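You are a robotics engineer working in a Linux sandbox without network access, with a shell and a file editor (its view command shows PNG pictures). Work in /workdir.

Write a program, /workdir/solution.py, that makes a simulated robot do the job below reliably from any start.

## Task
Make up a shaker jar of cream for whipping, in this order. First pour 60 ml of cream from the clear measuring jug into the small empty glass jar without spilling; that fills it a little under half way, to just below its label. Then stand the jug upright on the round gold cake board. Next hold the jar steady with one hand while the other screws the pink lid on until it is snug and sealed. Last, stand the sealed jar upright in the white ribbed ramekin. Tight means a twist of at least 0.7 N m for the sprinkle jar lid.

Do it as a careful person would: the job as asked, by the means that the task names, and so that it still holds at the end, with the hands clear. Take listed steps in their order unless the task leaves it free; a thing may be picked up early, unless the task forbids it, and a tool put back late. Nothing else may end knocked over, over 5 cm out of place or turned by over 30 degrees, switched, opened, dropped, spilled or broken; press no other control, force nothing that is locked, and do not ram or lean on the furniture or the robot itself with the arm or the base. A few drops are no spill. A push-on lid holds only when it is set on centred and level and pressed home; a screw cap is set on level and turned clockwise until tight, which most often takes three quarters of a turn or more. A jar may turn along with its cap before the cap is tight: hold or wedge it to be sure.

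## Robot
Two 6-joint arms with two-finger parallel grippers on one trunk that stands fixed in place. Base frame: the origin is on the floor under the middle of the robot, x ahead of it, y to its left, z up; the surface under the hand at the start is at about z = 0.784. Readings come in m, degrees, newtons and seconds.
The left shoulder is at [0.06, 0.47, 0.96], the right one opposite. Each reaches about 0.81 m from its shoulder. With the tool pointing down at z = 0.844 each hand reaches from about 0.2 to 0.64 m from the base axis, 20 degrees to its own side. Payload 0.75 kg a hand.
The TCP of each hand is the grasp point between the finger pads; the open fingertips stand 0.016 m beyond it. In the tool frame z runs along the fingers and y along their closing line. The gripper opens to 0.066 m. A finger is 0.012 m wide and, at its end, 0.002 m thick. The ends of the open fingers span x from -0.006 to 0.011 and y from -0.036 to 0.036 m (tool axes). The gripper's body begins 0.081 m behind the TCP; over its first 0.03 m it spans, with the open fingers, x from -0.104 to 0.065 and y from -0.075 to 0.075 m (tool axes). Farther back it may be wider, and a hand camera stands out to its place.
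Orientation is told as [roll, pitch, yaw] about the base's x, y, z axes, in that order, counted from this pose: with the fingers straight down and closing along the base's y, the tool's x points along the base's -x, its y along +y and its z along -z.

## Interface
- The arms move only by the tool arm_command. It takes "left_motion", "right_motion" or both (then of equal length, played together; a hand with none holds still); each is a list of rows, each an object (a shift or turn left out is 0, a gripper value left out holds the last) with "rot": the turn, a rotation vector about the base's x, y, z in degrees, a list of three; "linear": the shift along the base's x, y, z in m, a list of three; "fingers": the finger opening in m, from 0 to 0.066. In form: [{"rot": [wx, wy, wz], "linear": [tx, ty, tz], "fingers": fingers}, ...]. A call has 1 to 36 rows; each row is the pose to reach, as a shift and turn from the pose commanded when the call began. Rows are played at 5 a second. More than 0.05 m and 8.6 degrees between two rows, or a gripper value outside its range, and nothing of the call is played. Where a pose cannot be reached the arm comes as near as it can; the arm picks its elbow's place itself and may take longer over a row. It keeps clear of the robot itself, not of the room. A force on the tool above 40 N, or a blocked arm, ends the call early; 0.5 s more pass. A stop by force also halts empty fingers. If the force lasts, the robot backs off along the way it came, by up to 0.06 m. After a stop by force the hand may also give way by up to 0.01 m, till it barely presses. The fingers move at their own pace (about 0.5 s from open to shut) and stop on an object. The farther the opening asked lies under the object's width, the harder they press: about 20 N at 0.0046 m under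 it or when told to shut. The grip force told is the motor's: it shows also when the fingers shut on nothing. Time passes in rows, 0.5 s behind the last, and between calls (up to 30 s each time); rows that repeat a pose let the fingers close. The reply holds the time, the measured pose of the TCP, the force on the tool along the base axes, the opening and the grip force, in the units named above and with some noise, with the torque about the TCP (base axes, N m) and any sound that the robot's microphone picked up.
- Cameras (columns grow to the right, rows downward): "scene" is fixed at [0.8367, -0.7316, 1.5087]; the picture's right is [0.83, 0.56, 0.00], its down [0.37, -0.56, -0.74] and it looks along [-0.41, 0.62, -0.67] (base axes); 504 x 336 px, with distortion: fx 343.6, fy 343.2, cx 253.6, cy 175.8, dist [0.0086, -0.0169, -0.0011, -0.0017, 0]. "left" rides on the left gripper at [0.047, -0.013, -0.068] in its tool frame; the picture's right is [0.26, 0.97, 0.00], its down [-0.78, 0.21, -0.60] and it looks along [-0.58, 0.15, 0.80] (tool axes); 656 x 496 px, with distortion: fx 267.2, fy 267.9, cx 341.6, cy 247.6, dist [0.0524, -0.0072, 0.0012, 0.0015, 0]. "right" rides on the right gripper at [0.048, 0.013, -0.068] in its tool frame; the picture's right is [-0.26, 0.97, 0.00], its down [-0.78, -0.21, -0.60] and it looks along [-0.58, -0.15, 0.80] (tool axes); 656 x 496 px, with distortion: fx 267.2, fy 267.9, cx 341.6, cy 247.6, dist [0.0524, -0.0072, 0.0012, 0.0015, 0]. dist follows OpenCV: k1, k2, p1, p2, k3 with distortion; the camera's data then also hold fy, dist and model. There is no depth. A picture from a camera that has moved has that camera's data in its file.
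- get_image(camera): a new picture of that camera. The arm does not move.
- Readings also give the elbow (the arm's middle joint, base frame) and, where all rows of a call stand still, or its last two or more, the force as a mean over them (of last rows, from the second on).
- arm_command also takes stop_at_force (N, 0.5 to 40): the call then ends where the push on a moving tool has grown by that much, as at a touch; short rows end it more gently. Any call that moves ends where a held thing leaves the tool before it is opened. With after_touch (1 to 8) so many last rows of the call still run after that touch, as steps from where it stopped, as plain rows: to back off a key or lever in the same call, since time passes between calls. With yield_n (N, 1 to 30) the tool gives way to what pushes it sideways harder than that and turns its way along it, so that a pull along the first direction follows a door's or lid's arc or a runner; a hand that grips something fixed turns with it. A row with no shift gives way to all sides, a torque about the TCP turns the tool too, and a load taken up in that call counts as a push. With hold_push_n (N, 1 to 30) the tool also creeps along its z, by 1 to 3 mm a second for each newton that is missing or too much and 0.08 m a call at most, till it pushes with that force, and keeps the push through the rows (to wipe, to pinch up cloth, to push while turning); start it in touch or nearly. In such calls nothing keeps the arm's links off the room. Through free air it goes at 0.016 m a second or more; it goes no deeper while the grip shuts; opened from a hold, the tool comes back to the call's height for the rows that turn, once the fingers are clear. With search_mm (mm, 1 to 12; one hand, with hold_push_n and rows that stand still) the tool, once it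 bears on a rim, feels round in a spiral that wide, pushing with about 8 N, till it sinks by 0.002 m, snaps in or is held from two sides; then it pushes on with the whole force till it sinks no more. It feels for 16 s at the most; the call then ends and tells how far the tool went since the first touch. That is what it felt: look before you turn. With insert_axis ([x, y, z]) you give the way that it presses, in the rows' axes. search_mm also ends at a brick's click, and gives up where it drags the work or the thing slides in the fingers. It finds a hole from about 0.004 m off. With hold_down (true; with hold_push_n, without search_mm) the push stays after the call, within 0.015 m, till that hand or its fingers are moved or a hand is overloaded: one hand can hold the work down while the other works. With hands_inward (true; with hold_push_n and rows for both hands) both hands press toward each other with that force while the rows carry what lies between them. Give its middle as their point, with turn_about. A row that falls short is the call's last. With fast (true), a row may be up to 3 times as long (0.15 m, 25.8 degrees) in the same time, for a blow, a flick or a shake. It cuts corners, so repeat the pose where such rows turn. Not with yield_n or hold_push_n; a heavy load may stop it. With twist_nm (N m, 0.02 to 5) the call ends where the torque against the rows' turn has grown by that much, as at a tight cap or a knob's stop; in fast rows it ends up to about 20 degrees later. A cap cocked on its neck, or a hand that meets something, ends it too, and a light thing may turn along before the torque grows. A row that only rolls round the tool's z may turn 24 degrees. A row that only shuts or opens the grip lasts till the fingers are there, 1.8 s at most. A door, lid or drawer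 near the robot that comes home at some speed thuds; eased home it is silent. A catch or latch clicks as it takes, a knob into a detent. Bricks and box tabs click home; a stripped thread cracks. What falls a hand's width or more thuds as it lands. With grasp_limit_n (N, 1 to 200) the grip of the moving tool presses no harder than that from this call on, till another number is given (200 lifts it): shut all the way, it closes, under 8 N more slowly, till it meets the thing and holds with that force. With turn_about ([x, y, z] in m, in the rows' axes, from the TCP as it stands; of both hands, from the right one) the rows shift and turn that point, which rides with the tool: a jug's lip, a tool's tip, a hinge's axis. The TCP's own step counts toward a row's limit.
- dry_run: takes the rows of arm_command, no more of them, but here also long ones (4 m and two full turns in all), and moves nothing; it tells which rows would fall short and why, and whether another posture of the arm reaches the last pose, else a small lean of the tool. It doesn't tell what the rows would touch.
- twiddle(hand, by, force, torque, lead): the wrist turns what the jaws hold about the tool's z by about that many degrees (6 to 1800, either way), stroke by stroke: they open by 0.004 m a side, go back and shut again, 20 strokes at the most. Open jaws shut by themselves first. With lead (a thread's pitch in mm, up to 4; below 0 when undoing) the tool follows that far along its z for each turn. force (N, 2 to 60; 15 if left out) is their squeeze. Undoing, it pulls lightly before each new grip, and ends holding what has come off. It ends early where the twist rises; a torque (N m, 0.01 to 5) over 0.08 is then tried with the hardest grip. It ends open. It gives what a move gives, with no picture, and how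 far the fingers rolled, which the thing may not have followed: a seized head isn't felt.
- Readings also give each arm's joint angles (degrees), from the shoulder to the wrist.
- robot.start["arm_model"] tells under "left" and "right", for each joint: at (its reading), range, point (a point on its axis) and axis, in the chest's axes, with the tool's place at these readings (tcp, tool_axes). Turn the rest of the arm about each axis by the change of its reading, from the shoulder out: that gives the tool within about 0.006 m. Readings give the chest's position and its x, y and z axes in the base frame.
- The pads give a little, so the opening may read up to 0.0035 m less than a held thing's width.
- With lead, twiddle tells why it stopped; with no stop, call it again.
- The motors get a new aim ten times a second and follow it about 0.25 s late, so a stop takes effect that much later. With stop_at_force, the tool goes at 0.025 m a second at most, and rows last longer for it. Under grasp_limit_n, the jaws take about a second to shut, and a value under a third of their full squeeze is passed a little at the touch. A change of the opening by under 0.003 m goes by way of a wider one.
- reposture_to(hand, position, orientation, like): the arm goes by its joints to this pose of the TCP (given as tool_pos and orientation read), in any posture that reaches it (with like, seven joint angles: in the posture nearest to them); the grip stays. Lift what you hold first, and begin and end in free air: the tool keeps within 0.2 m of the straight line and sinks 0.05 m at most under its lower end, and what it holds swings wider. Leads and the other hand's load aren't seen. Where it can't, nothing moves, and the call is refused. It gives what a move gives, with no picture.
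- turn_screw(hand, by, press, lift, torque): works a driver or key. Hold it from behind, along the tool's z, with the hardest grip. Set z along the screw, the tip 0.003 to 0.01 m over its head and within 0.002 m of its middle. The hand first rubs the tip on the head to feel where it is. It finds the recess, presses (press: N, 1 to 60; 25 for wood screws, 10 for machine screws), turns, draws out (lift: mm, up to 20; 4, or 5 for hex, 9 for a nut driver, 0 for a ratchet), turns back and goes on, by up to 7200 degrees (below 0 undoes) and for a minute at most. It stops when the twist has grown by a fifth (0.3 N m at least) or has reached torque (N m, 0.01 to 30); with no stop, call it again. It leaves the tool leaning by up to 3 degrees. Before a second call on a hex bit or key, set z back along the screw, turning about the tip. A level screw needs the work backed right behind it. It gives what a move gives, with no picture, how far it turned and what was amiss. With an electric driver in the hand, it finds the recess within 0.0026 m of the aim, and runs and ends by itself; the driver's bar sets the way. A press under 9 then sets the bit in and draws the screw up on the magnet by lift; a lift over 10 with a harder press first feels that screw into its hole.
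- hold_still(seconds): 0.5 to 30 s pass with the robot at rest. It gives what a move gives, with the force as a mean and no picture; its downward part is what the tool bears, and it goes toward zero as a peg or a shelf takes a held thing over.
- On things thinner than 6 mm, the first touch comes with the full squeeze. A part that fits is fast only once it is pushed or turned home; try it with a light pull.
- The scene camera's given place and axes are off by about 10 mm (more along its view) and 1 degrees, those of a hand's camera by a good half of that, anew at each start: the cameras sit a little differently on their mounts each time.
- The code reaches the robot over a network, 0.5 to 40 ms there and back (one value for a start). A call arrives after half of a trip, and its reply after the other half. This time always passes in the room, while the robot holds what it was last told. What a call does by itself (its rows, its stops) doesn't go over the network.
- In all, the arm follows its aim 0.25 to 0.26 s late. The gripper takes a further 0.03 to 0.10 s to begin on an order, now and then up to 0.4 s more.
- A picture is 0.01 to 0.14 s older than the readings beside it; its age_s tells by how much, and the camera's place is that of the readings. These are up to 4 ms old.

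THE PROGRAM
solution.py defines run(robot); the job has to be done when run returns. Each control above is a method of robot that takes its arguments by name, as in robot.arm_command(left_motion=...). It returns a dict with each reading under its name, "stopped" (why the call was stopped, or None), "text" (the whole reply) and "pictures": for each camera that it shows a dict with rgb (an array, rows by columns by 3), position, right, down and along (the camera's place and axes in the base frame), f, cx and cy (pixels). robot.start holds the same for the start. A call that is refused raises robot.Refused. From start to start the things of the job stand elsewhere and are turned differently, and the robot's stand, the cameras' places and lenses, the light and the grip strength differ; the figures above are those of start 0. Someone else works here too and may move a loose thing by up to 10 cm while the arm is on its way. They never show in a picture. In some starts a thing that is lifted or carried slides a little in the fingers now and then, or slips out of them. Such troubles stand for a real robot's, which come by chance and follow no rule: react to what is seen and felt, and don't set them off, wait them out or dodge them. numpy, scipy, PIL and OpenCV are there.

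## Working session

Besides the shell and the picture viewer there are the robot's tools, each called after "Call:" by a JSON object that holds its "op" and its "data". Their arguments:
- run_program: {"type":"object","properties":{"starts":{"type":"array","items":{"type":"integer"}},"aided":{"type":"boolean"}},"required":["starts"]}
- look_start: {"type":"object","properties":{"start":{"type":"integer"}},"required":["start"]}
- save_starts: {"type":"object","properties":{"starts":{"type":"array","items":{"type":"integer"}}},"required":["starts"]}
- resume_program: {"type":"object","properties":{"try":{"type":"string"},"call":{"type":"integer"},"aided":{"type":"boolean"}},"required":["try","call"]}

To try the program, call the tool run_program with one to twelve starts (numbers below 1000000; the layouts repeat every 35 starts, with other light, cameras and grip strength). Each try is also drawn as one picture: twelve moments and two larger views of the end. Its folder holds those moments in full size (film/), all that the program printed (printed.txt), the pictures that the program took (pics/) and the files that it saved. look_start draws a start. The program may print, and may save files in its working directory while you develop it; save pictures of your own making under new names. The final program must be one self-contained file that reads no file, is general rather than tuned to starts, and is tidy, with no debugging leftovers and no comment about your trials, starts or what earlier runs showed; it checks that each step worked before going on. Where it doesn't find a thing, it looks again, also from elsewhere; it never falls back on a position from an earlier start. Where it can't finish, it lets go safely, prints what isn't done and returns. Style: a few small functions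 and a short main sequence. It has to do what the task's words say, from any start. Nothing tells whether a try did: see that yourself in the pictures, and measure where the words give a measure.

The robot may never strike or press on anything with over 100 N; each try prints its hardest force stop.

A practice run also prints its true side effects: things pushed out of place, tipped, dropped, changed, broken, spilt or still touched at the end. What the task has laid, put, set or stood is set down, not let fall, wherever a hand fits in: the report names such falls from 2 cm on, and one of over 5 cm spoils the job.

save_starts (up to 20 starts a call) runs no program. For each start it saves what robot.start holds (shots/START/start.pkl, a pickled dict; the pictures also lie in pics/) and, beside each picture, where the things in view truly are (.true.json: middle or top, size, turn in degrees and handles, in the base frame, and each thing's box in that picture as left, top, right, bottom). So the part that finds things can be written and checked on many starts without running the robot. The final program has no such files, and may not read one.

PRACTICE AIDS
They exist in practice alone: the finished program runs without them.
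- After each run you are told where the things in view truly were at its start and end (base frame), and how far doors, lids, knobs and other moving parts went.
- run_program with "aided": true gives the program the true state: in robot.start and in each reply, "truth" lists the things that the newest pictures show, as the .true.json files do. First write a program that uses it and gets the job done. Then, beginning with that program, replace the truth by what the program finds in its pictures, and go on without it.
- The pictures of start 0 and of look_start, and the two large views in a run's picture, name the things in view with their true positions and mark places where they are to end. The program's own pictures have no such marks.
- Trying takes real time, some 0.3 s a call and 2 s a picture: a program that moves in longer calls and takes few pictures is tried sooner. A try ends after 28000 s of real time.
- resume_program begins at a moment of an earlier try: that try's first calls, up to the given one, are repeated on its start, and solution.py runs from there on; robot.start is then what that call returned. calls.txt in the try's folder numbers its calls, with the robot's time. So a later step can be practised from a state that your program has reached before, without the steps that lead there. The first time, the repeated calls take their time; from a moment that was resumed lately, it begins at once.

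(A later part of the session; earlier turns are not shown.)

```bash
cd /workdir && cat src/a_geometry.py src/b_view.py src/c_find.py src/d_calib.py
```

```text
"""Make up a shaker jar of cream: pour, park the jug, screw the lid on, stand the jar in the ramekin.

Lengths are in metres and angles in degrees. Poses are 4 x 4 matrices in the base frame.
"""
import itertools
from collections import namedtuple
from contextlib import contextmanager, suppress
from functools import partial

import cv2
import numpy as np
from scipy.optimize import brentq, least_squares
from scipy.spatial.distance import cdist
from scipy.spatial.transform import Rotation

TABLE = 0.784
UP = np.array([0.0, 0.0, 1.0])


class Trouble(Exception):
    """A step did not go as planned and has to be taken up afresh."""


# ---------------------------------------------------------------- geometry

def turn(axis, angle):
    """Rotation about the x, y or z axis; an array of angles gives a stack of poses."""
    a = np.radians(angle)
    i, j = {'x': (1, 2), 'y': (2, 0), 'z': (0, 1)}[axis]
    pose = np.tile(np.eye(4), np.shape(a) + (1, 1))
    pose[..., i, i] = pose[..., j, j] = np.cos(a)
    pose[..., j, i], pose[..., i, j] = np.sin(a), -np.sin(a)
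    return pose


def shift(x=0.0, y=0.0, z=0.0):
    """Translation; arrays give a stack of poses."""
    xyz = np.stack(np.broadcast_arrays(x, y, z), -1)
    pose = np.tile(np.eye(4), xyz.shape[:-1] + (1, 1))
    pose[..., :3, 3] = xyz
    return pose


def nudge(rotation, offset):
    """Pose made of a rotation vector and a translation."""
    pose = shift(*offset)
    pose[:3, :3] = cv2.Rodrigues(np.radians(np.asarray(rotation, float)))[0]
    return pose


def on_table(xy, yaw=0.0, height=0.0):
    return shift(xy[0], xy[1], TABLE + height) @ turn('z', yaw)


def lifted(pose, height):
    """The pose moved straight up or down to that height above the table."""
    return shift(z=TABLE + height - pose[..., 2, 3]) @ pose


def pointing(dip):
    """Tool attitude: fingers along +x and dipping below the level, the hand camera underneath."""
    return turn('y', 90 + dip)


def place(pose):
    return pose[..., :3, 3]


def moved(pose, points):
    return points @ np.swapaxes(pose[..., :3, :3], -1, -2) + pose[..., None, :3, 3]


def length(vector):
    return np.linalg.norm(vector, axis=-1)


def bearing(vector):
    return np.degrees(np.arctan2(vector[..., 1], vector[..., 0]))


def wrap(angle):
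    return (angle + 180) % 360 - 180


def rotation_between(a, b):
    """Rotation vector, in base axes, that turns pose a into pose b."""
    return Rotation.from_matrix(b[..., :3, :3] @ np.swapaxes(a[..., :3, :3], -1, -2)).as_rotvec(degrees=True)


def line(a, b, step=0.012, swing=3.0):
    """Poses on the straight way from a to b, without a."""
    rotation, offset = rotation_between(a, b), place(b) - place(a)
    count = int(max(length(offset) / step, length(rotation) / swing)) + 1
    part = np.arange(1, count + 1)[:, None] / count
    poses = shift(*(place(a) + part * offset).T)
    poses[:, :3, :3] = Rotation.from_rotvec(part * rotation, degrees=True).as_matrix() @ a[:3, :3]
    return poses


def route(*poses, **pace):
    return np.concatenate([line(a, b, **pace) for a, b in zip(poses, poses[1:])])


def circle(radius, height, count=90):
    a = np.linspace(0, 2 * np.pi, count, endpoint=False)
    return np.c_[radius * np.cos(a), radius * np.sin(a), np.full(count, height)]


# ---------------------------------------------------------------- kinematics

SHOULDER = {'left': np.array([0.06, 0.47, 0.96]), 'right': np.array([0.06, -0.47, 0.96])}
JOINT_SIGNS = {'left': np.array([-1, 1, 1, -1, 1, -1]), 'right': np.ones(6)}
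UPPER_ARM, FOREARM, HAND, ELBOW_BEND = 0.30585, 0.300, 0.1997, 11.227
JOINT_LOW = np.array([-120, -100, 28, -175, -105, -175])
JOINT_HIGH = np.array([120, 70, 165, 175, 126, 175])


def limbs(side, q):
    """Poses of the elbow, the wrist and the tool for joint angles q (one set or a stack)."""
    q = np.moveaxis(np.asarray(q, float), -1, 0)
    elbow = shift(*SHOULDER[side]) @ turn('z', q[0]) @ turn('y', q[1] + ELBOW_BEND) @ shift(z=UPPER_ARM)
    wrist = elbow @ turn('y', q[2] - ELBOW_BEND) @ shift(z=FOREARM)
    return elbow, wrist, wrist @ turn('z', q[3]) @ turn('y', q[4]) @ turn('z', q[5]) @ shift(z=HAND)


def forward(side, q):
    return limbs(side, q)[2]


def inverse(side, pose, bend):
    """Joint angles for tool poses, with the wrist bent the way of the sign bend; NaN if out of reach."""
    wrist = place(pose) - HAND * pose[..., :3, 2] - SHOULDER[side]
    span = length(wrist)
    span = np.where((span > 0.05) & (span < UPPER_ARM + FOREARM - 0.003), span, np.nan)
    lean = np.arctan2(length(wrist[..., :2]), wrist[..., 2])
    upper = np.degrees(lean - np.arccos((UPPER_ARM**2 + span**2 - FOREARM**2) / (2 * UPPER_ARM * span)))
    fore = np.degrees(lean + np.arccos((FOREARM**2 + span**2 - UPPER_ARM**2) / (2 * FOREARM * span)))
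    m = turn('y', -fore) @ turn('z', -bearing(wrist)) @ pose
    hand = np.degrees([np.arctan2(bend * m[..., 1, 2], bend * m[..., 0, 2]),
                       bend * np.arccos(np.clip(m[..., 2, 2], -1, 1)),
                       np.arctan2(bend * m[..., 2, 1], -bend * m[..., 2, 0])])
    return np.stack([bearing(wrist), upper - ELBOW_BEND, fore - upper + ELBOW_BEND, *hand], -1)


# ---------------------------------------------------------------- pictures

class View:
    """A picture with the pose of its camera.

    Its colours are told relative to the table, as brightness, red minus green and green minus blue.
    """

    def __init__(self, picture, arm=None):
        self.lens = [picture[key] for key in ('f', 'fy', 'cx', 'cy')] + list(picture['dist'][:4])
        u, _, v = np.linalg.svd(np.array([picture['right'], picture['down'], picture['along']]).T)
        self.told = shift(*picture['position'])
        self.told[:3, :3] = u @ v
        self.arm, self.q = arm, arm.q if arm else None
        self.pose = arm.model.camera(self.q, self.told) if arm else self.told
        rgb = cv2.GaussianBlur(picture['rgb'].astype(np.float32), (0, 0), 0.7)
        red, green, blue = cv2.split(rgb / self.table_colour(rgb))
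        self.colour = np.dstack([(red + green + blue) / 3, red - green, green - blue])
        dark = (self.colour[..., 0] < 0.38) & (np.abs(self.colour[..., 1:]).max(2) < 0.07)
        dark = cv2.morphologyEx(dark.astype(np.float32), cv2.MORPH_OPEN, np.ones((3, 3)))
        self.hidden = cv2.dilate(dark, np.ones((5, 5)))

    def table_colour(self, rgb):
        x, y = np.meshgrid(np.arange(0.22, 0.72, 0.01), np.arange(-0.45, 0.3, 0.01))
        seen = sample(rgb, self.project(np.dstack([x, y, 0 * x + TABLE])))
        seen = seen[np.isfinite(seen).all(-1)]
        if len(seen) < 50:
            seen = rgb[::8, ::8].reshape(-1, 3)
        light = seen.mean(1) + 1
        table = light > 0.72 * np.percentile(light, 85)
        return (np.median(seen[table] / light[table, None], 0) * np.median(light[table]) + 1).astype(np.float32)

    def project(self, points, pose=None):
        return project(self.lens, self.pose if pose is None else pose, points)

    def scale(self, point):
        """Pixels to the metre at that point."""
        return self.lens[0] / length(point - place(self.pose))


def project(lens, pose, points):
    fx, fy, cx, cy, k1, k2, p1, p2 = lens
    seen = (points - pose[..., None, :3, 3]) @ pose[..., :3, :3]
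    depth = np.maximum(seen[..., 2], 0.4 * length(seen[..., :2]) + 1e-6)
    x, y = seen[..., 0] / depth, seen[..., 1] / depth
    r = x * x + y * y
    gain = 1 + k1 * r + k2 * r * r
    return np.stack([fx * (x * gain + 2 * p1 * x * y + p2 * (r + 2 * x * x)) + cx,
                     fy * (y * gain + p1 * (r + 2 * y * y) + 2 * p2 * x * y) + cy], -1)


def sample(image, pixels):
    """Values of an image at a table of pixel positions; NaN outside it."""
    return cv2.remap(image, pixels.astype(np.float32), None, cv2.INTER_LINEAR,
                     borderMode=cv2.BORDER_CONSTANT, borderValue=(np.nan,) * 4)


def ramp(value, low, high):
    return np.clip((value - low) / (high - low), 0, 1)


def gold(light, red, yellow):
    return np.minimum(ramp(yellow, 0.12, 0.2), ramp(red, -0.02, 0.02))


def pink(light, red, yellow):
    return np.minimum(ramp(red, 0.03, 0.16), ramp(-yellow, -0.03, 0.01))


def rosy(light, red, yellow):
    return ramp(red - np.maximum(yellow, 0), -0.04, 0.14)


def creamy(light, red, yellow):
    return np.minimum(ramp(yellow - np.maximum(red, 0), 0.015, 0.05), ramp(-red, -0.08, -0.05)) * ramp(light, 0.5, 0.7)


def chalky(light, red, yellow):
    return np.where((np.abs(red) > 0.06) | (yellow > 0.1), 0.5, ramp(light, 0.62, 1.02))


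def brightness(light, red, yellow):
    return light


def redness(light, red, yellow):
    return red


def yellowness(light, red, yellow):
    return yellow


def pale_yellowness(light, red, yellow):
    return 0.1 * light + np.minimum(yellow, np.maximum(0.3 - yellow, 0))


class Kind:
    """What a round thing looks like.

    It shows its tint in the band of radii mark, at the given height, and not in the bands blank.
    Its outline is that of the circles (radius, height), and the value of edge falls by step or more across it.
    """

    def __init__(self, tint, height, mark, blank, match, circles, edge, step, size, thin=False):
        self.tint, self.height, self.mark, self.blank, self.match = tint, height, mark, blank, match
        self.points = np.concatenate([circle(*c) for c in circles])
        self.edge, self.step, self.thin = edge, step, thin
        self.radius, self.top = size


KINDS = {
    'board': Kind(gold, 0.002, (0.06, 0.08), [(0.089, 0.098)], 0.55,
                  [(0.0842, 0.002)], yellowness, 0.06, (0.085, 0.003)),
    'lid': Kind(pink, 0.008, (0, 0.019), [(0.027, 0.034)], 0.6,
                [(0.0218, 0), (0.0216, 0.0135)], redness, 0.04, (0.022, 0.015)),
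    'jug': Kind(creamy, 0.016, (0, 0.046), [(0.058, 0.068)], 0.5,
                [(0.0485, 0.003), (0.0503, 0.030)], pale_yellowness, 0.015, (0.061, 0.146)),
    'jar': Kind(rosy, 0.0755, (0.0188, 0.022), [(0.008, 0.014), (0.027, 0.031)], 0.33,
                [(0.0204, 0.0755)], redness, 0.03, (0.026, 0.094), thin=True),
    'shaker': Kind(pink, 0.088, (0, 0.019), [(0.029, 0.036)], 0.55,
                   [(0.0214, 0.0748), (0.0216, 0.095)], redness, 0.04, (0.026, 0.098)),
    'ramekin': Kind(chalky, 0.046, (0.041, 0.046), [(0.018, 0.036)], 0.4,
                    [(0.0431, 0.0455)], brightness, 0.03, (0.045, 0.046), thin=True),
}


def from_above(views, height, centre, span, step):
    """A grid of places round centre, and each view's colours at them at that height."""
    ticks = [middle + np.arange(-half, half, step) for middle, half in zip(centre, np.broadcast_to(span, 2))]
    grid = np.dstack(np.meshgrid(*ticks, [TABLE + height]))
    layers = []
    for view in views:
        pixels = view.project(grid)
        layers.append(np.where(sample(view.hidden, pixels)[..., None] == 0, sample(view.colour, pixels), np.nan))
    return grid[..., :2], np.array(layers)


def search(views, name, near=(0.48, -0.03), span=(0.35, 0.42)):
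    """The place on the table, within span of near, that looks most like the thing; None if none does."""
    kind = KINDS[name]
    step, rim = min(0.003, (kind.mark[1] - kind.mark[0]) / 2), kind.blank[-1][1] + 0.01
    grid, layers = from_above(views, kind.height, near, np.add(span, rim), step)
    tint = kind.tint(*np.moveaxis(layers, -1, 0))
    total, seen = np.nansum(tint, 0).astype(np.float32), np.isfinite(tint).sum(0).astype(np.float32)
    ticks = np.arange(-int(rim / step), int(rim / step) + 1) * step
    radius = np.hypot(*np.meshgrid(ticks, ticks))

    def band_mean(band):
        kernel = ((radius >= band[0]) & (radius <= band[1])).astype(np.float32)
        kernel /= kernel.sum()
        return cv2.filter2D(total, -1, kernel) / np.maximum(cv2.filter2D(seen, -1, kernel), 0.55 + 0.15 * len(views))

    match = band_mean(kind.mark) - np.max([band_mean(band) for band in kind.blank], 0)
    match[(np.abs(grid - near) > span).any(-1)] = 0
    best = np.unravel_index(match.argmax(), match.shape)
    return grid[best] if match[best] > kind.match else None


def outline(view, kind, pose, reach, points=None):
    """Points of the thing's outline, where the picture shows each within reach pixels, and the normals there."""
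    points = kind.points if points is None else points
    pixels = view.project(moved(pose, points))
    order = cv2.convexHull(pixels.astype(np.float32), returnPoints=False)[:, 0]
    pixels = pixels[order]
    normals = (np.roll(pixels, -1, 0) - np.roll(pixels, 1, 0))[:, ::-1] * (1, -1)
    normals *= np.sign(np.sum((pixels - pixels.mean(0)) * normals)) / (length(normals)[:, None] + 1e-9)
    apart = max(4, int(4 * 0.0045 * view.scale(place(pose) + kind.height * UP))) if kind.thin else 4
    offsets = np.arange(-4 * reach - apart, 4 * reach + apart + 1) / 4
    profile = kind.edge(*cv2.split(sample(view.colour, pixels[:, None] + normals[:, None] * offsets[:, None])))
    inside, middle, outside = profile[:, :-2 * apart], profile[:, apart:-apart], profile[:, 2 * apart:]
    strength = np.nan_to_num(middle - (inside + outside) / 2 if kind.thin else inside - outside, nan=-1)
    strength = cv2.blur(strength, (apart // 2 * 2 - 1, 1))
    found = pixels + normals * offsets[apart + strength.argmax(1), None]
    good = (strength.max(1) > kind.step) & (sample(view.hidden, found[None])[0] == 0)
    lens = place(np.linalg.inv(pose) @ view.pose)
    if kind.thin and lens[2] < kind.height:
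        good &= points[order, :2] @ lens[:2] > kind.radius**2
    return points[order][good], found[good], normals[good]


def tempered(miss):
    """A miss, in units of its noise, that counts for little more once it is plainly too large."""
    return miss / (1 + miss**2) ** 0.35


def fit_outline(views, name, guesses, pivot, spread, shape=None, share=0.11):
    """The thing's pose as refined from the best of the guesses; None unless well over that share of its outline fits.

    It may turn about and shift along the axes of the pose pivot by about spread.
    If its outline depends on its pose, shape gives the points for a pose.
    """
    def refine(guess):
        def posed(x):
            return pivot @ nudge(*np.split(x * spread, 2)) @ np.linalg.inv(pivot) @ guess

        def misses(x):
            return np.concatenate([np.sum((view.project(moved(posed(x), points)) - pixels) * normals, 1)
                                   for view, (points, pixels, normals) in zip(views, edges)])

        x = np.zeros(6)
        for slack, noise in ((0.008, 4), (0.005, 2.5), (0.003, 1.5), (0.002, 1)):
            points = shape(posed(x)) if shape else KINDS[name].points
            edges = [outline(view, KINDS[name], posed(x), int(slack * view.scale(place(guess))) + 2, points) for view in views]
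            x = least_squares(lambda x: np.r_[tempered(misses(x) / noise), 2 * x / noise], x, ftol=1e-4).x
        return np.sum(np.abs(misses(x)) < 1.5), posed(x)

    counts, poses = zip(*map(refine, np.reshape(guesses, (-1, 4, 4))))
    chosen = np.argmax(np.array(counts) > 0.93 * max(counts))
    fit_outline.last = [int(count) for count in counts], place(poses[chosen]) - place(np.reshape(guesses, (-1, 4, 4))[0])
    return poses[chosen] if counts[chosen] > 10 + share * 90 * len(views) else None


CREAM, PORTION = 205e-6, 60e-6
JAR_FLOOR, JAR_AREA = 0.003, np.pi * 0.0242**2
JUG_FLOOR, JUG_BRIM = circle(0.0485, 0.003), circle(0.058, 0.145)


def cream_points(volume, pose):
    """The corners of that volume of cream in a jug with that pose, in the jug's axes."""
    rise, out = np.meshgrid(np.arange(0.5, 60) / 60, np.sqrt(np.arange(0.5, 12) / 12))
    wall = JUG_FLOOR + rise[..., None, None] * (JUG_BRIM - JUG_FLOOR)
    heights = (wall * np.stack([out, out, np.ones_like(out)], -1)[:, :, None]) @ pose[2, :3]
    shares = np.pi * length(wall[..., :2])**2 * 0.142 / heights.size
    level = brentq(lambda z: np.sum(shares * ramp(z - heights, -0.0012, 0.0012)) - volume, -0.2, 0.2)
    wet = (level - JUG_FLOOR @ pose[2, :3]) / np.maximum((JUG_BRIM - JUG_FLOOR) @ pose[2, :3], 1e-3)
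    return np.r_[JUG_FLOOR[wet > 0], (JUG_FLOOR + np.minimum(wet, 1)[:, None] * (JUG_BRIM - JUG_FLOOR))[wet > 0]]


HANDLE_LINE = np.array([(0.066, 0.132), (0.072, 0.132), (0.078, 0.1315), (0.084, 0.130), (0.090, 0.126), (0.094, 0.120)]
                       + [(0.0928 + 0.032 * height, height) for height in np.arange(0.112, 0.03, -0.007)])


def handle_match(view, poses):
    """For each pose of the jug, how well the picture shows both edges of its handle there."""
    spine = np.insert(HANDLE_LINE, 1, 0, 1)
    along = np.gradient(spine, axis=0)
    along /= length(along)[:, None]
    middle = view.project(moved(poses, spine))
    run, wide, thick = (view.project(moved(poses, spine + offset)) - middle
                        for offset in (0.005 * along, (0, 0.011, 0), 0.005 * np.cross(along, (0, 1, 0))))
    normal = run[..., ::-1] * (1, -1) / (length(run)[..., None] + 1e-9)
    half = np.hypot(np.sum(wide * normal, -1), np.sum(thick * normal, -1))[..., None]
    shade = np.where(view.hidden > 0, np.nan, view.colour @ np.float32((1, 1, 0)))
    steps = [sample(shade, middle + way * normal * (half + 1.2)) - sample(shade, middle + way * normal * (half - 1.2))
             for way in (1, -1)]
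    steps = np.clip(np.nan_to_num(steps), -0.02, 0.04)
    return (steps.min(0) + steps.mean(0)).mean(1) / 0.08


def table_map(views, spots):
    """Places on the table that are well clear of its edges, and posts (x, y, radius, top) for all else on it."""
    step = 0.005
    grid, layers = from_above(views, 0.025, (0.52, 0.05), (0.4, 0.6), step)
    plain = (layers[..., 0] > 0.75) & (np.abs(layers[..., 1:]).max(-1) < 0.025)
    bare = (plain.sum(0) > 0.3 * np.isfinite(layers[..., 0]).sum(0)).astype(np.uint8)
    _, labels, sizes, _ = cv2.connectedComponentsWithStats(cv2.morphologyEx(bare, cv2.MORPH_OPEN, np.ones((5, 5))))
    top = (labels == 1 + sizes[1:, cv2.CC_STAT_AREA].argmax()).astype(np.uint8)
    table = cv2.fillConvexPoly(np.zeros_like(top), cv2.convexHull(cv2.findNonZero(top)), 1)
    taken = (1 - top) & (np.abs(grid - (0.52, 0.02)) < (0.28, 0.48)).all(-1)
    for name, spot in spots.items():
        taken[length(grid - spot) < KINDS[name].radius + 0.012] = 0
    taken = cv2.morphologyEx(taken, cv2.MORPH_OPEN, np.ones((5, 5)))
    depth, posts = step * cv2.distanceTransform(taken, cv2.DIST_L2, 5), []
    while depth.max() > 1.5 * step:
        distance = length(grid - (middle := grid.reshape(-1, 2)[depth.argmax()]))
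        bulky = taken[distance < 0.08].sum() * step**2 > 0.003
        posts.append([*middle, depth.max() + step, 0.09 if bulky else 0.06])
        depth[distance <= depth.max() + step] = 0
    inner = cv2.erode(table, np.ones((21, 21)), borderValue=0) > 0
    return grid[::6, ::6][inner[::6, ::6]], np.reshape(posts, (-1, 4))


# ---------------------------------------------------------------- calibration

class Model:
    """How an arm differs from its readings: camera turn and shift, joint offsets and shoulder shift."""

    SPREAD = np.r_[[0.25] * 3, [0.005] * 3, [0.4] * 3, [2.0] * 3, 0.003, 0.002, 0.002]

    def __init__(self, side):
        self.side, self.errors = side, np.zeros(15)

    def limbs(self, q):
        return [shift(*self.errors[12:]) @ pose for pose in limbs(self.side, q + self.errors[6:12])]

    def tool(self, q):
        return self.limbs(q)[2]

    def joints(self, pose, bend):
        return inverse(self.side, shift(*-self.errors[12:]) @ pose, bend) - self.errors[6:12]

    def camera(self, q, told):
        mount = np.linalg.inv(forward(self.side, q)) @ told
        return self.tool(q) @ shift(*self.errors[3:6]) @ mount @ nudge(self.errors[:3], (0, 0, 0))


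def fit_models(views, spots, sightings, noise):
    """Adjust the arm models and the things' places to sightings (view index, name, points, pixels, normals).

    Returns each thing's mean miss in pixels.
    """
    names = sorted({sighting[1] for sighting in sightings})
    models = list({view.arm.model: None for view in views})
    counts = [len(sighting[2]) for sighting in sightings]
    shot = np.repeat([sighting[0] for sighting in sightings], counts)
    thing = np.repeat([names.index(sighting[1]) for sighting in sightings], counts)
    points, pixels, normals = (np.concatenate(column) for column in list(zip(*sightings))[2:])
    owner = np.array([models.index(view.arm.model) for view in views])
    q, told = np.array([view.q for view in views]), np.array([view.told for view in views])
    lens = np.array([view.lens for view in views])[shot].T[..., None]
    poses = told.copy()

    def misses(x):
        for i, model in enumerate(models):
            model.errors = x[15 * i:15 * i + 15] * Model.SPREAD
            poses[owner == i] = model.camera(q[owner == i], told[owner == i])
        feet = np.insert(x[15 * len(models):].reshape(-1, 2), 2, TABLE, 1)
        shown = project(lens, poses[shot], (points + feet[thing])[:, None])[:, 0]
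        miss = np.sum((shown - pixels) * normals, 1) / noise
        return np.r_[tempered(miss), x[:15 * len(models)]]

    guess = np.concatenate([model.errors / Model.SPREAD for model in models] + [spots[name] for name in names])
    x = least_squares(misses, guess, x_scale='jac', ftol=1e-4, max_nfev=15).x
    miss = np.abs(misses(x)[:len(thing)]) * noise
    spots.update(zip(names, x[15 * len(models):].reshape(-1, 2)))
    for view, pose in zip(views, poses):
        view.pose = pose
    return {name: miss[thing == i].mean() for i, name in enumerate(names)}


def calibrate(views, spots):
    """Find the arms' errors from many views: first by the things' middles, then by their outlines."""
    for span, noise in ((0.11, 5.0), (0.03, 3.0)):
        middles = []
        for (i, view), name in itertools.product(enumerate(views), ('board', 'lid', 'jug')):
            spot = search([view], name, spots[name], span)
            if spot is not None:
                middle = np.tile(KINDS[name].height * UP, (2, 1))
                middles.append((i, name, middle, view.project(moved(on_table(spot), middle)), np.eye(2)))
        fit_models(views, spots, middles, noise)
    spots['jar'] = search(views, 'jar')
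    for reach, noise in ((5, 2.0), (3, 1.0), (2, 0.7)):
        edges = [(i, name, *outline(view, KINDS[name], on_table(spots[name]), reach))
                 for i, view in enumerate(views) for name in ('board', 'lid', 'jug', 'jar') if spots[name] is not None]
        miss = fit_models(views, spots, edges, noise)
    return miss
```

```bash
cd /workdir && cat src/e_arm.py src/f_plan.py src/g_look.py
```

```text
# ---------------------------------------------------------------- arms

OPEN = 0.066
PARKED = np.array([0.0, -20, 90, 0, 90, 0])
SAG = np.array([0, -1, -0.35, 0, 0, 0])
FRICTION = np.array([0.12, 1.1, 0.45, 0.3, 0.45, 0.33])
GRIPPED = {'jug': (0.0015, 0.024), 'jar': (0.044, 0.056), 'lid': (0.036, 0.047), 'shaker': (0.036, 0.056)}
SEATS = {'board': (0.06, 0.002), 'ramekin': (0.03, 0.011)}


class Arm:
    """One arm. Its joints stick, so each is commanded beyond its aim by its sag and its friction."""

    def __init__(self, cell, side):
        self.cell, self.side, self.model = cell, side, Model(side)
        self.sag, self.friction = SAG.copy(), FRICTION.copy()
        self.aim = self.command = self.q
        self.around, self.load, self.grip, self.bare_sag = None, None, None, None

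    def reading(self, name):
        return np.array(self.cell.reply[f'{self.side}_{name}'])

    @property
    def q(self):
        coarse = np.delete(self.reading('joint angles'), 2) * JOINT_SIGNS[self.side]
        roll, pitch, yaw = self.reading('orientation')
        told = shift(*self.reading('tool_pos')) @ turn('z', yaw) @ turn('y', pitch) @ turn('x', roll) @ pointing(90)
        fine = inverse(self.side, told, np.sign(coarse[4]))
        return fine if np.abs(fine - coarse).max() < 0.3 else coarse

    @property
    def pose(self):
        return self.model.tool(self.q)

    @property
    def bend(self):
        return np.sign(self.q[4])

    @property
    def gap(self):
        return float(self.reading('finger_gap'))

    @property
    def load_pose(self):
        return self.pose @ np.linalg.inv(self.grip)

    def grips(self, name):
        least, most = GRIPPED[name]
        return least < self.gap < most

    def jump(self, q, splits=3):
        """Go to q by the joints, through free air. If that is refused, get the wrist over in shorter legs and use rows."""
        pose = forward(self.side, q + self.sag)
        angles = Rotation.from_matrix((pose @ pointing(90))[:3, :3]).as_euler('xyz', degrees=True)
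        like = np.insert(q * JOINT_SIGNS[self.side], 2, 0)
        try:
            stopped = self.cell.call('reposture_to', hand=self.side, position=place(pose).tolist(),
                                     orientation=angles.tolist(), like=like.tolist())
        except Trouble:
            if np.sign(q[4]) == self.bend or not splits:
                return self.swing(q)
            self.jump(max(np.linspace(self.q, q, 6)[2:4], key=lambda between: abs(between[4])), splits - 1)
            return self.jump(q, splits - 1)
        self.aim, self.command = q, q + self.sag
        if stopped or np.abs(self.q - q).max() > 15:
            self.aim = self.command = self.q
            raise Trouble(stopped or f'the {self.side} arm took another posture')

    def play(self, commands, fingers=None, **options):
        """Play joint commands as rows. Returns True if the twist asked for in options ended them."""
        commands = np.concatenate([np.linspace(a, b, 1 + len(line(*forward(self.side, [a, b]), 0.045, 8.3)))[1:]
                                   for a, b in zip([self.command, *commands], commands)])
        for first in range(0, len(commands), 36):
            begin, part = forward(self.side, self.command), commands[first:first + 36]
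            rows = [{'linear': (place(pose) - place(begin)).tolist(), 'rot': rotation_between(begin, pose).tolist(),
                     **({} if fingers is None else {'fingers': fingers})} for pose in forward(self.side, part)]
            stopped = self.cell.call('arm_command', **{f'{self.side}_motion': rows}, **options)
            self.command = part[-1]
            if stopped:
                self.aim = self.command = self.q
                if 'torque grew' in stopped:
                    return True
                raise Trouble(stopped)
        return False

    def follow(self, path, learn=True):
        """Follow a joint path; unless something bears the hand up, learn sag and friction from where it comes to rest."""
        way = np.clip(np.diff([self.q, *path], axis=0) / 0.08, -1, 1)
        commands = path + self.sag + self.friction * way
        self.play([*commands, commands[-1], commands[-1], path[-1] + self.sag])
        self.aim = path[-1]
        if learn and self.miss[2] < 0.006:
            miss, share = np.clip(self.aim - self.q, -1.5, 1.5), 0.8 if len(path) > 1 else 0.5
            self.sag = np.clip(self.sag + share * miss * np.abs(way[-1]), SAG - 2.5, SAG + 2.5)
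            self.friction = np.clip(self.friction + (1 - share) * miss * way[-1], 0.2 * FRICTION, 1.6 * FRICTION)

    def swing(self, q):
        count = int(np.abs(q - self.q).max() / 2.5) + 1
        self.follow(np.linspace(self.q, q, count + 1)[1:])

    def trace(self, poses, learn=True):
        path = self.model.joints(poses, self.bend)
        if not np.abs(np.diff([self.q, *path], axis=0)).max() < 30:
            raise Trouble(f'the {self.side} arm cannot follow its way')
        self.follow(path, learn)

    def glide(self, *poses, learn=True, **pace):
        self.trace(route(self.pose, *poses, **pace), learn)

    @property
    def miss(self):
        return place(self.pose) - place(self.model.tool(self.aim))

    def settle(self, within=0.001):
        for _ in range(4):
            if length(self.miss) > within or np.abs(self.aim - self.q).max() > 600 * within:
                self.follow(self.aim[None])

    def set_fingers(self, gap):
        self.play([self.command] * 2, fingers=gap)
        if gap and abs(self.gap - gap) > 0.003:
            self.cell.call('hold_still', seconds=0.7)


class Cell:
    """The robot, its latest readings, and where the things are known to stand."""

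    def __init__(self, robot):
        self.robot, self.reply = robot, robot.start
        self.arms = self.left, self.right = Arm(self, 'left'), Arm(self, 'right')
        self.things, self.free_spots, self.clutter = {}, [], [(0.5, 0, 1, 0.16)]
        self.calibrated, self.level, self.sealed = False, JAR_FLOOR, False
        self.dice = np.random.default_rng(0)

    def call(self, control, **arguments):
        """Use one of the robot's controls. Returns why it ended early, if it did."""
        try:
            self.reply = getattr(self.robot, control)(**arguments)
        except self.robot.Refused as refusal:
            raise Trouble(f'{control} was refused: {refusal}') from refusal
        return self.reply['stopped'] or ('out of reach' if 'out of reach' in self.reply['text'] else None)

    def view(self, arm=None, wait=0.5):
        """A new picture from that arm's camera, or else from the scene camera."""
        camera = arm.side if arm else 'scene'
        if arm and wait:
            self.call('hold_still', seconds=wait)
        return View(self.robot.get_image(camera=camera)['pictures'][camera], arm)

    def other(self, arm):
        return self.right if arm is self.left else self.left

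    def holder(self, name):
        return next((arm for arm in self.arms if arm.load == name), None)

    def shape(self, name):
        return partial(cream_points, CREAM - JAR_AREA * (self.level - JAR_FLOOR)) if name == 'jug' else None

    def floor(self, name, spot):
        """The height of what the thing stands on at that spot."""
        base = 'ramekin' if name == 'shaker' else 'board'
        radius, height = SEATS[base]
        return height if name != base and length(spot - self.spot(base)) < radius else 0.0

    @contextmanager
    def supposing(self, name, pose):
        """Lets a job be planned as if the thing stood at that pose."""
        real, loads = self.things[name], [arm.load for arm in self.arms]
        self.things[name], self.left.load, self.right.load = pose, None, None
        yield
        self.things[name], self.left.load, self.right.load = real, *loads

    def spot(self, name):
        return place(self.things[name])[:2]

    def posts(self, without=()):
        """Upright cylinders (x, y, radius, top) that the hands must keep clear of."""
        skipped = {'board', self.left.load, self.right.load, *without}
        posts = [(*place(pose)[:2], KINDS[name].radius, place(pose)[2] - TABLE + KINDS[name].top)
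                 for name, pose in self.things.items() if name not in skipped]
        if 'jug' in self.things.keys() - skipped:
            posts += [(*place(self.things['jug'] @ shift(x))[:2], 0.016, 0.146) for x in (-0.056, 0.07, 0.088)]
        return np.array([*posts, *self.clutter])


# ---------------------------------------------------------------- planning

LENS_AT = np.array([0.047, 0, -0.068])
HAND_BALLS = np.array([(0.051, 0.009, -0.08, 0.014), (0.051, -0.009, -0.08, 0.014), (-0.087, 0, -0.114, 0.03),
                       (-0.005, 0, -0.125, 0.036), (0, 0, -0.165, 0.036), (0, 0, -0.2, 0.04)]
                      + [(0, y, -0.09, 0.022) for y in (-0.058, -0.03, 0, 0.03, 0.058)])
FINGER_BALLS = np.array([(0.0025, 0.001, 0.01, 0.007), (0.002, 0.003, -0.004, 0.01), (0.009, 0.009, -0.022, 0.011),
                         (-0.007, 0.009, -0.022, 0.011), (0.017, 0.014, -0.044, 0.013), (-0.017, 0.014, -0.044, 0.013)])
LOAD_BALLS = {'lid': np.array([(0, 0, 0.016, 0.023)]),
              **dict.fromkeys(('jar', 'shaker'), np.array([(0, 0, 0.021, 0.027), (0, 0, 0.065, 0.027)])),
              'jug': np.array([(0, 0, 0.06, 0.056), (0, 0, 0.11, 0.06), (0.094, 0, 0.036, 0.012)]
                              + [(*point, 0.018) for point in circle(0.037, 0.016, 10)])}
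PLATFORM_FRONT, PLATFORM_TOP = 0.18, 0.832
AMPLE, ENOUGH = 0.02, 0.006


def balls_at(poses, balls):
    centres = moved(poses, balls[:, :3])
    return np.concatenate([centres, np.broadcast_to(balls[:, 3:], centres.shape[:-1] + (1,))], -1)


def arm_balls(arm, q, gap):
    """Balls (x, y, z, radius) that cover the forearm and the hand."""
    _, wrist, tool = arm.model.limbs(q)
    finger = FINGER_BALLS + (0, gap / 2, 0, 0)
    forearm = np.array([(0, 0, -back, 0.036) for back in np.arange(0.055, FOREARM, 0.06)])
    return np.concatenate([balls_at(tool, np.r_[HAND_BALLS, finger, finger * (1, -1, 1, 1)]), balls_at(wrist, forearm)], -2)


def all_balls(arm, q=None):
    """The balls of the arm and its load as it stands, or over all the postures q."""
    q = arm.q if q is None else np.asarray(q)
    balls = [arm_balls(arm, q, arm.gap)]
    if arm.load:
        balls.append(balls_at(arm.model.tool(q) @ np.linalg.inv(arm.grip), LOAD_BALLS[arm.load]))
    return np.concatenate(balls, -2).reshape(-1, 4)


def clearance(balls, posts, others):
    """The least distance from each set of balls to the posts, the robot's own stand and the other balls."""
    def outside(across, above):
        return np.where(np.minimum(across, above) > 0, np.hypot(across, above), np.maximum(across, above))

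    flat = balls.reshape(-1, 4)
    posts = np.r_[posts, [(*shoulder[:2], 0.075, 0.22) for shoulder in SHOULDER.values()]]
    gaps = [outside(cdist(flat[:, :2], posts[:, :2]) - posts[:, 2], flat[:, 2:3] - TABLE - posts[:, 3]).min(1),
            outside(flat[:, 0] - PLATFORM_FRONT, flat[:, 2] - PLATFORM_TOP),
            np.where(flat[:, 2] - flat[:, 3] < TABLE - 0.007, 0, np.inf)]
    if len(others):
        gaps.append((cdist(flat[:, :3], others[:, :3]) - others[:, 3]).min(1) - 0.015)
    return (np.min(gaps, 0) - flat[:, 3]).reshape(balls.shape[:-1]).min(-1)


def raised(arm, q, part=1.0):
    """The posture with the arm swung up about its shoulder, that part of the way to above all things."""
    tool = place(arm.model.tool(q)) - SHOULDER[arm.side]
    out = np.maximum(length(tool[..., :2]) * np.cos(np.radians(bearing(tool) - q[..., 0])), 0.2)
    angle = np.clip(np.degrees((TABLE + 0.27 - SHOULDER[arm.side][2] - tool[..., 2]) / out), 0, 55)
    return q - np.multiply.outer(angle * part, [0, 1, 0, 0, 0, 0])


def rate(arm, ways, bend, posts, gap=OPEN, others=(), load=None, swung=True):
    """Room to spare, up to AMPLE, on each of many ways of tool poses; below zero where a way is barred.

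    A degree from a joint's limit counts as a millimetre. If swung, the arm swings down to a way's first pose.
    The load is given by its balls in the tool's axes.
    """
    q = arm.model.joints(ways, bend)
    spare = np.minimum(np.minimum(q - JOINT_LOW, JOINT_HIGH - q).min(-1), bend * q[..., 4] - 8).min(-1)
    smooth = (np.abs(np.diff(q, axis=1)) < 100).all((1, 2))
    room = np.where(smooth & (spare > 0), np.minimum(spare / 1000, AMPLE), -1.0)
    fit = np.flatnonzero(room > 0)
    for some in np.array_split(fit, len(fit) // 200 + 1) if len(fit) else ():
        postures = np.concatenate([q[some]] + [raised(arm, q[some, :1], part) for part in (0.15, 0.35, 0.6, 1) if swung], 1)
        balls = arm_balls(arm, postures, gap)
        if load is not None:
            balls = np.concatenate([balls, balls_at(arm.model.tool(postures), load)], -2)
        room[some] = np.minimum(room[some], clearance(balls, posts, others).min(1))
    return room


def sees(tools, point, screens=()):
    """For each tool pose, whether its camera has the point in its picture, past the open fingers and the balls screens."""
    ray = moved(np.linalg.inv(tools), point[None])[:, 0] - LENS_AT
    ahead, upward, aside = ray @ (-0.59, 0, 0.81), ray @ (0.81, 0, 0.59), np.abs(ray[:, 1])
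    shown = (aside < 0.95 * ahead) & (np.abs(upward) < 0.8 * ahead - 0.2 * aside)
    for to_finger in (0.018, 0.044):
        reach = to_finger / (aside + 1e-9)
        x, _, z = (LENS_AT + ray * reach[:, None]).T
        shown &= (reach > 1) | (z > 0.018) | (np.abs(x - 0.001) > 0.017 - 0.36 * z)
    if len(screens):
        way, balls = moved(tools, LENS_AT[None])[:, 0] - point, screens[:, :3] - point
        along = np.clip(way @ balls.T / length(way)[:, None] ** 2, 0, 1)
        shown &= (length(along[..., None] * way[:, None] - balls) > screens[:, 3]).all(1)
    return shown


def free_way(arm, q):
    """The postures by way of which the arm gets from above its place to above the posture q, or None."""
    here, there = raised(arm, arm.q), raised(arm, q)
    folded = [np.r_[posture[0], PARKED[1:3], posture[3:]] for posture in (here, there)]
    aside = [np.r_[-25 * JOINT_SIGNS[arm.side][0], posture[1:]] for posture in folded]
    choices = [[there], [*folded, there], [PARKED, there], [folded[0], *aside, folded[1], there]]
    posts, others = arm.cell.posts(), all_balls(arm.cell.other(arm))

    def room(stops):
        postures = np.concatenate([np.linspace(a, b, 15)[1:] for a, b in zip([here] + stops, stops)])
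        return min(clearance(arm_balls(arm, postures, arm.gap), posts, others).min(), AMPLE)

    stops = max(choices, key=room)
    return stops if room(stops) > min(0, room([here]) - 0.005) else None


def travel(arm, q):
    """Bring the hand to the posture q by way of the air above all things. It may turn over, so it must hold no cream."""
    stops = free_way(arm, q) if arm.load in (None, 'lid') else None
    if stops is None:
        raise Trouble(f'no free way for the {arm.side} arm')
    if length(raised(arm, arm.q) - arm.q) > 3:
        arm.swing(raised(arm, arm.q))
    for stop in stops:
        arm.jump(stop)
    if length(stops[-1] - q) > 0:
        arm.swing(q)


def park(arm):
    if np.abs(arm.q - PARKED).max() > 5:
        travel(arm, PARKED)


# ---------------------------------------------------------------- looking

SLIDING = np.array([0, 0, 0, 0.01, 0.01, 0])
ACROSS = np.array([0, 0, 0, 0.002, 0.006, 0.006])
LANDMARKS = ('board', 'lid', 'jug')


def tour(arm, spots, count):
    """Views of the spots from postures high above the table that are as unlike each other as can be."""
    cell = arm.cell
    q = cell.dice.uniform([10, -25, 35, -90, 25, -170], [70, 40, 130, 90, 115, 170], (30000, 6))
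    q[:, 0] *= JOINT_SIGNS[arm.side][0]
    x, _, z = place(forward(arm.side, q)).T
    q = q[(x > 0.2) & (z > TABLE + 0.27) & (z < TABLE + 0.44)]
    shown = sum(sees(arm.model.tool(q), np.r_[spot, TABLE]) for spot in spots)
    shown = shown * (clearance(arm_balls(arm, q, OPEN), cell.posts(), all_balls(cell.other(arm))) > 0.04)
    q = q[shown == shown.max()]
    chosen = [q[0]]
    while len(chosen) < count:
        chosen.append(q[cdist(q, chosen, 'seuclidean', V=q.var(0) + 1).min(1).argmax()])
    views = []
    while chosen:
        travel(arm, chosen.pop(np.abs(chosen - arm.q).max(1).argmin()))
        views.append(cell.view(arm))
    park(arm)
    return views


def locate(cell, name, views):
    """The thing's pose, or None. It is sought near where it last stood, right there, and all over the table."""
    known = cell.things.get(name)
    spots = [] if known is None else [search(views, name, cell.spot(name), 0.14), cell.spot(name)]
    for spot in itertools.chain(spots, map(partial(search, views), [name])):
        if spot is not None:
            pose = on_table(spot, height=cell.floor(name, spot))
            if (pose := fit_outline(views, name, pose, pose, SLIDING, cell.shape(name), share=0.22)) is not None:
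                return pose
    return None


def take_stock(cell, views):
    """Find all the things that are not in a hand.

    The jar with its lid on is one thing, the shaker. A thing that a laden arm hides is checked again before its use.
    """
    closed = cell.sealed or is_filled(cell) and not cell.holder('lid') and locate(cell, 'shaker', views) is not None
    names = ['board', 'ramekin', 'jug'] + (['shaker'] if closed else ['jar', 'lid'])
    for name in itertools.filterfalse(cell.holder, names):
        pose = locate(cell, name, views)
        if pose is not None and name == 'jug':
            poses = pose @ turn('z', np.arange(0, 360, 0.5))
            pose = poses[np.argmax(sum(handle_match(view, poses) for view in views))]
        if pose is not None:
            cell.things[name] = pose
        elif not (name in cell.things and any(arm.load for arm in cell.arms)):
            raise Trouble(f'the {name} is not to be seen')
    cell.things = {name: cell.things[name] for name in names}


def survey(cell):
    """Look at the table from many sides, calibrate the arms by what they show, and find the things."""
    scene = cell.view()
    spots = {name: spot for name in LANDMARKS if (spot := search([scene], name)) is not None}
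    for arm in cell.arms:
        arm.model = Model(arm.side)
        arm.jump(PARKED)
    views = [view for arm in cell.arms for view in tour(arm, [(0.45, -0.05), *spots.values()], 11)]
    for name in set(LANDMARKS) - set(spots):
        found = [spot for view in views if (spot := search([view], name)) is not None]
        if not found:
            raise Trouble(f'the {name} is not to be seen')
        spots[name] = np.median(found, 0)
    if max(calibrate(views, spots).values()) > 0.7:
        raise Trouble('the views do not agree with each other')
    take_stock(cell, views)
    cell.free_spots, cell.clutter = table_map(views, {name: cell.spot(name) for name in cell.things})
    cell.calibrated = True


def look_around(cell):
    if not cell.calibrated:
        return survey(cell)
    eyes = [arm for arm in cell.arms if not arm.load]
    take_stock(cell, [view for arm in eyes for view in tour(arm, [*map(cell.spot, cell.things)], 6 // len(eyes))])


def lookouts(point, dips=(62, 50, 38, 28)):
    """Tool poses all round the point with the camera turned to it, the better ones first."""
    choices = itertools.product((0.2, 0.26, 0.33, 0.42, 0.52), dips, (0, 180), range(0, 360, 15))
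    distance, dip, roll, yaw = np.array(list(choices)).T
    sight = shift(*point) @ turn('z', yaw) @ pointing(dip) @ turn('z', roll)
    return sight @ shift(z=-distance) @ turn('y', 25) @ shift(*-LENS_AT)


def choose_lookout(eye, tools, points, others, screens):
    """A posture, from those tool poses, that is clear of the others and shows the points past the screens, or None."""
    posts = eye.cell.posts()
    room = np.concatenate([rate(eye, tools[:, None], bend, posts, others=others) for bend in (1, -1)])
    q = np.concatenate([eye.model.joints(tools, bend) for bend in (1, -1)])[room > ENOUGH]
    merit = (room - np.tile(np.linspace(0, 0.012, len(tools)), 2))[room > ENOUGH] - 2e-5 * np.abs(q - eye.q).max(1)
    aside = posts[cdist(posts[:, :2], points[:, :2]).min(1) > posts[:, 2] + 0.03]
    things = [(x, y, TABLE + top - radius * part, radius) for x, y, radius, top in aside for part in (0.7, 1.7)]
    shown = np.mean([sees(eye.model.tool(q), point, np.array([*screens, *things])) for point in points], 0)
    ranked = [q[i] for i in np.argsort(-merit - 0.05 * shown) if shown[i] > 0.7]
    return next((posture for posture in ranked[:30] if free_way(eye, posture)), None)


def watch(eye, name, pose, others, screens):
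    """Bring the eye to where it sees the thing at that pose past the screens, out of the way of the others."""
    kind = KINDS[name]
    points = moved(pose, circle(0.7 * kind.radius, kind.height, 4))
    q = choose_lookout(eye, lookouts(points.mean(0)), points, others, screens)
    if q is None:
        raise Trouble(f'no view of the {name}')
    travel(eye, q)


def confirm(cell, name, view):
    """Make sure that the thing still stands where it is known to. Returns the place at which the view shows it."""
    known = cell.things[name]
    sight = place(known) + KINDS[name].height * UP - place(view.pose)
    axes = turn('z', bearing(sight)) @ turn('y', np.degrees(np.arcsin(-sight[2] / length(sight))))
    pose = fit_outline([view], name, known, axes, ACROSS, cell.shape(name))
    if pose is None or length(place(pose) - place(known)) > 0.007:
        raise Trouble(f'the {name} is not where it was')
    return place(pose)
```

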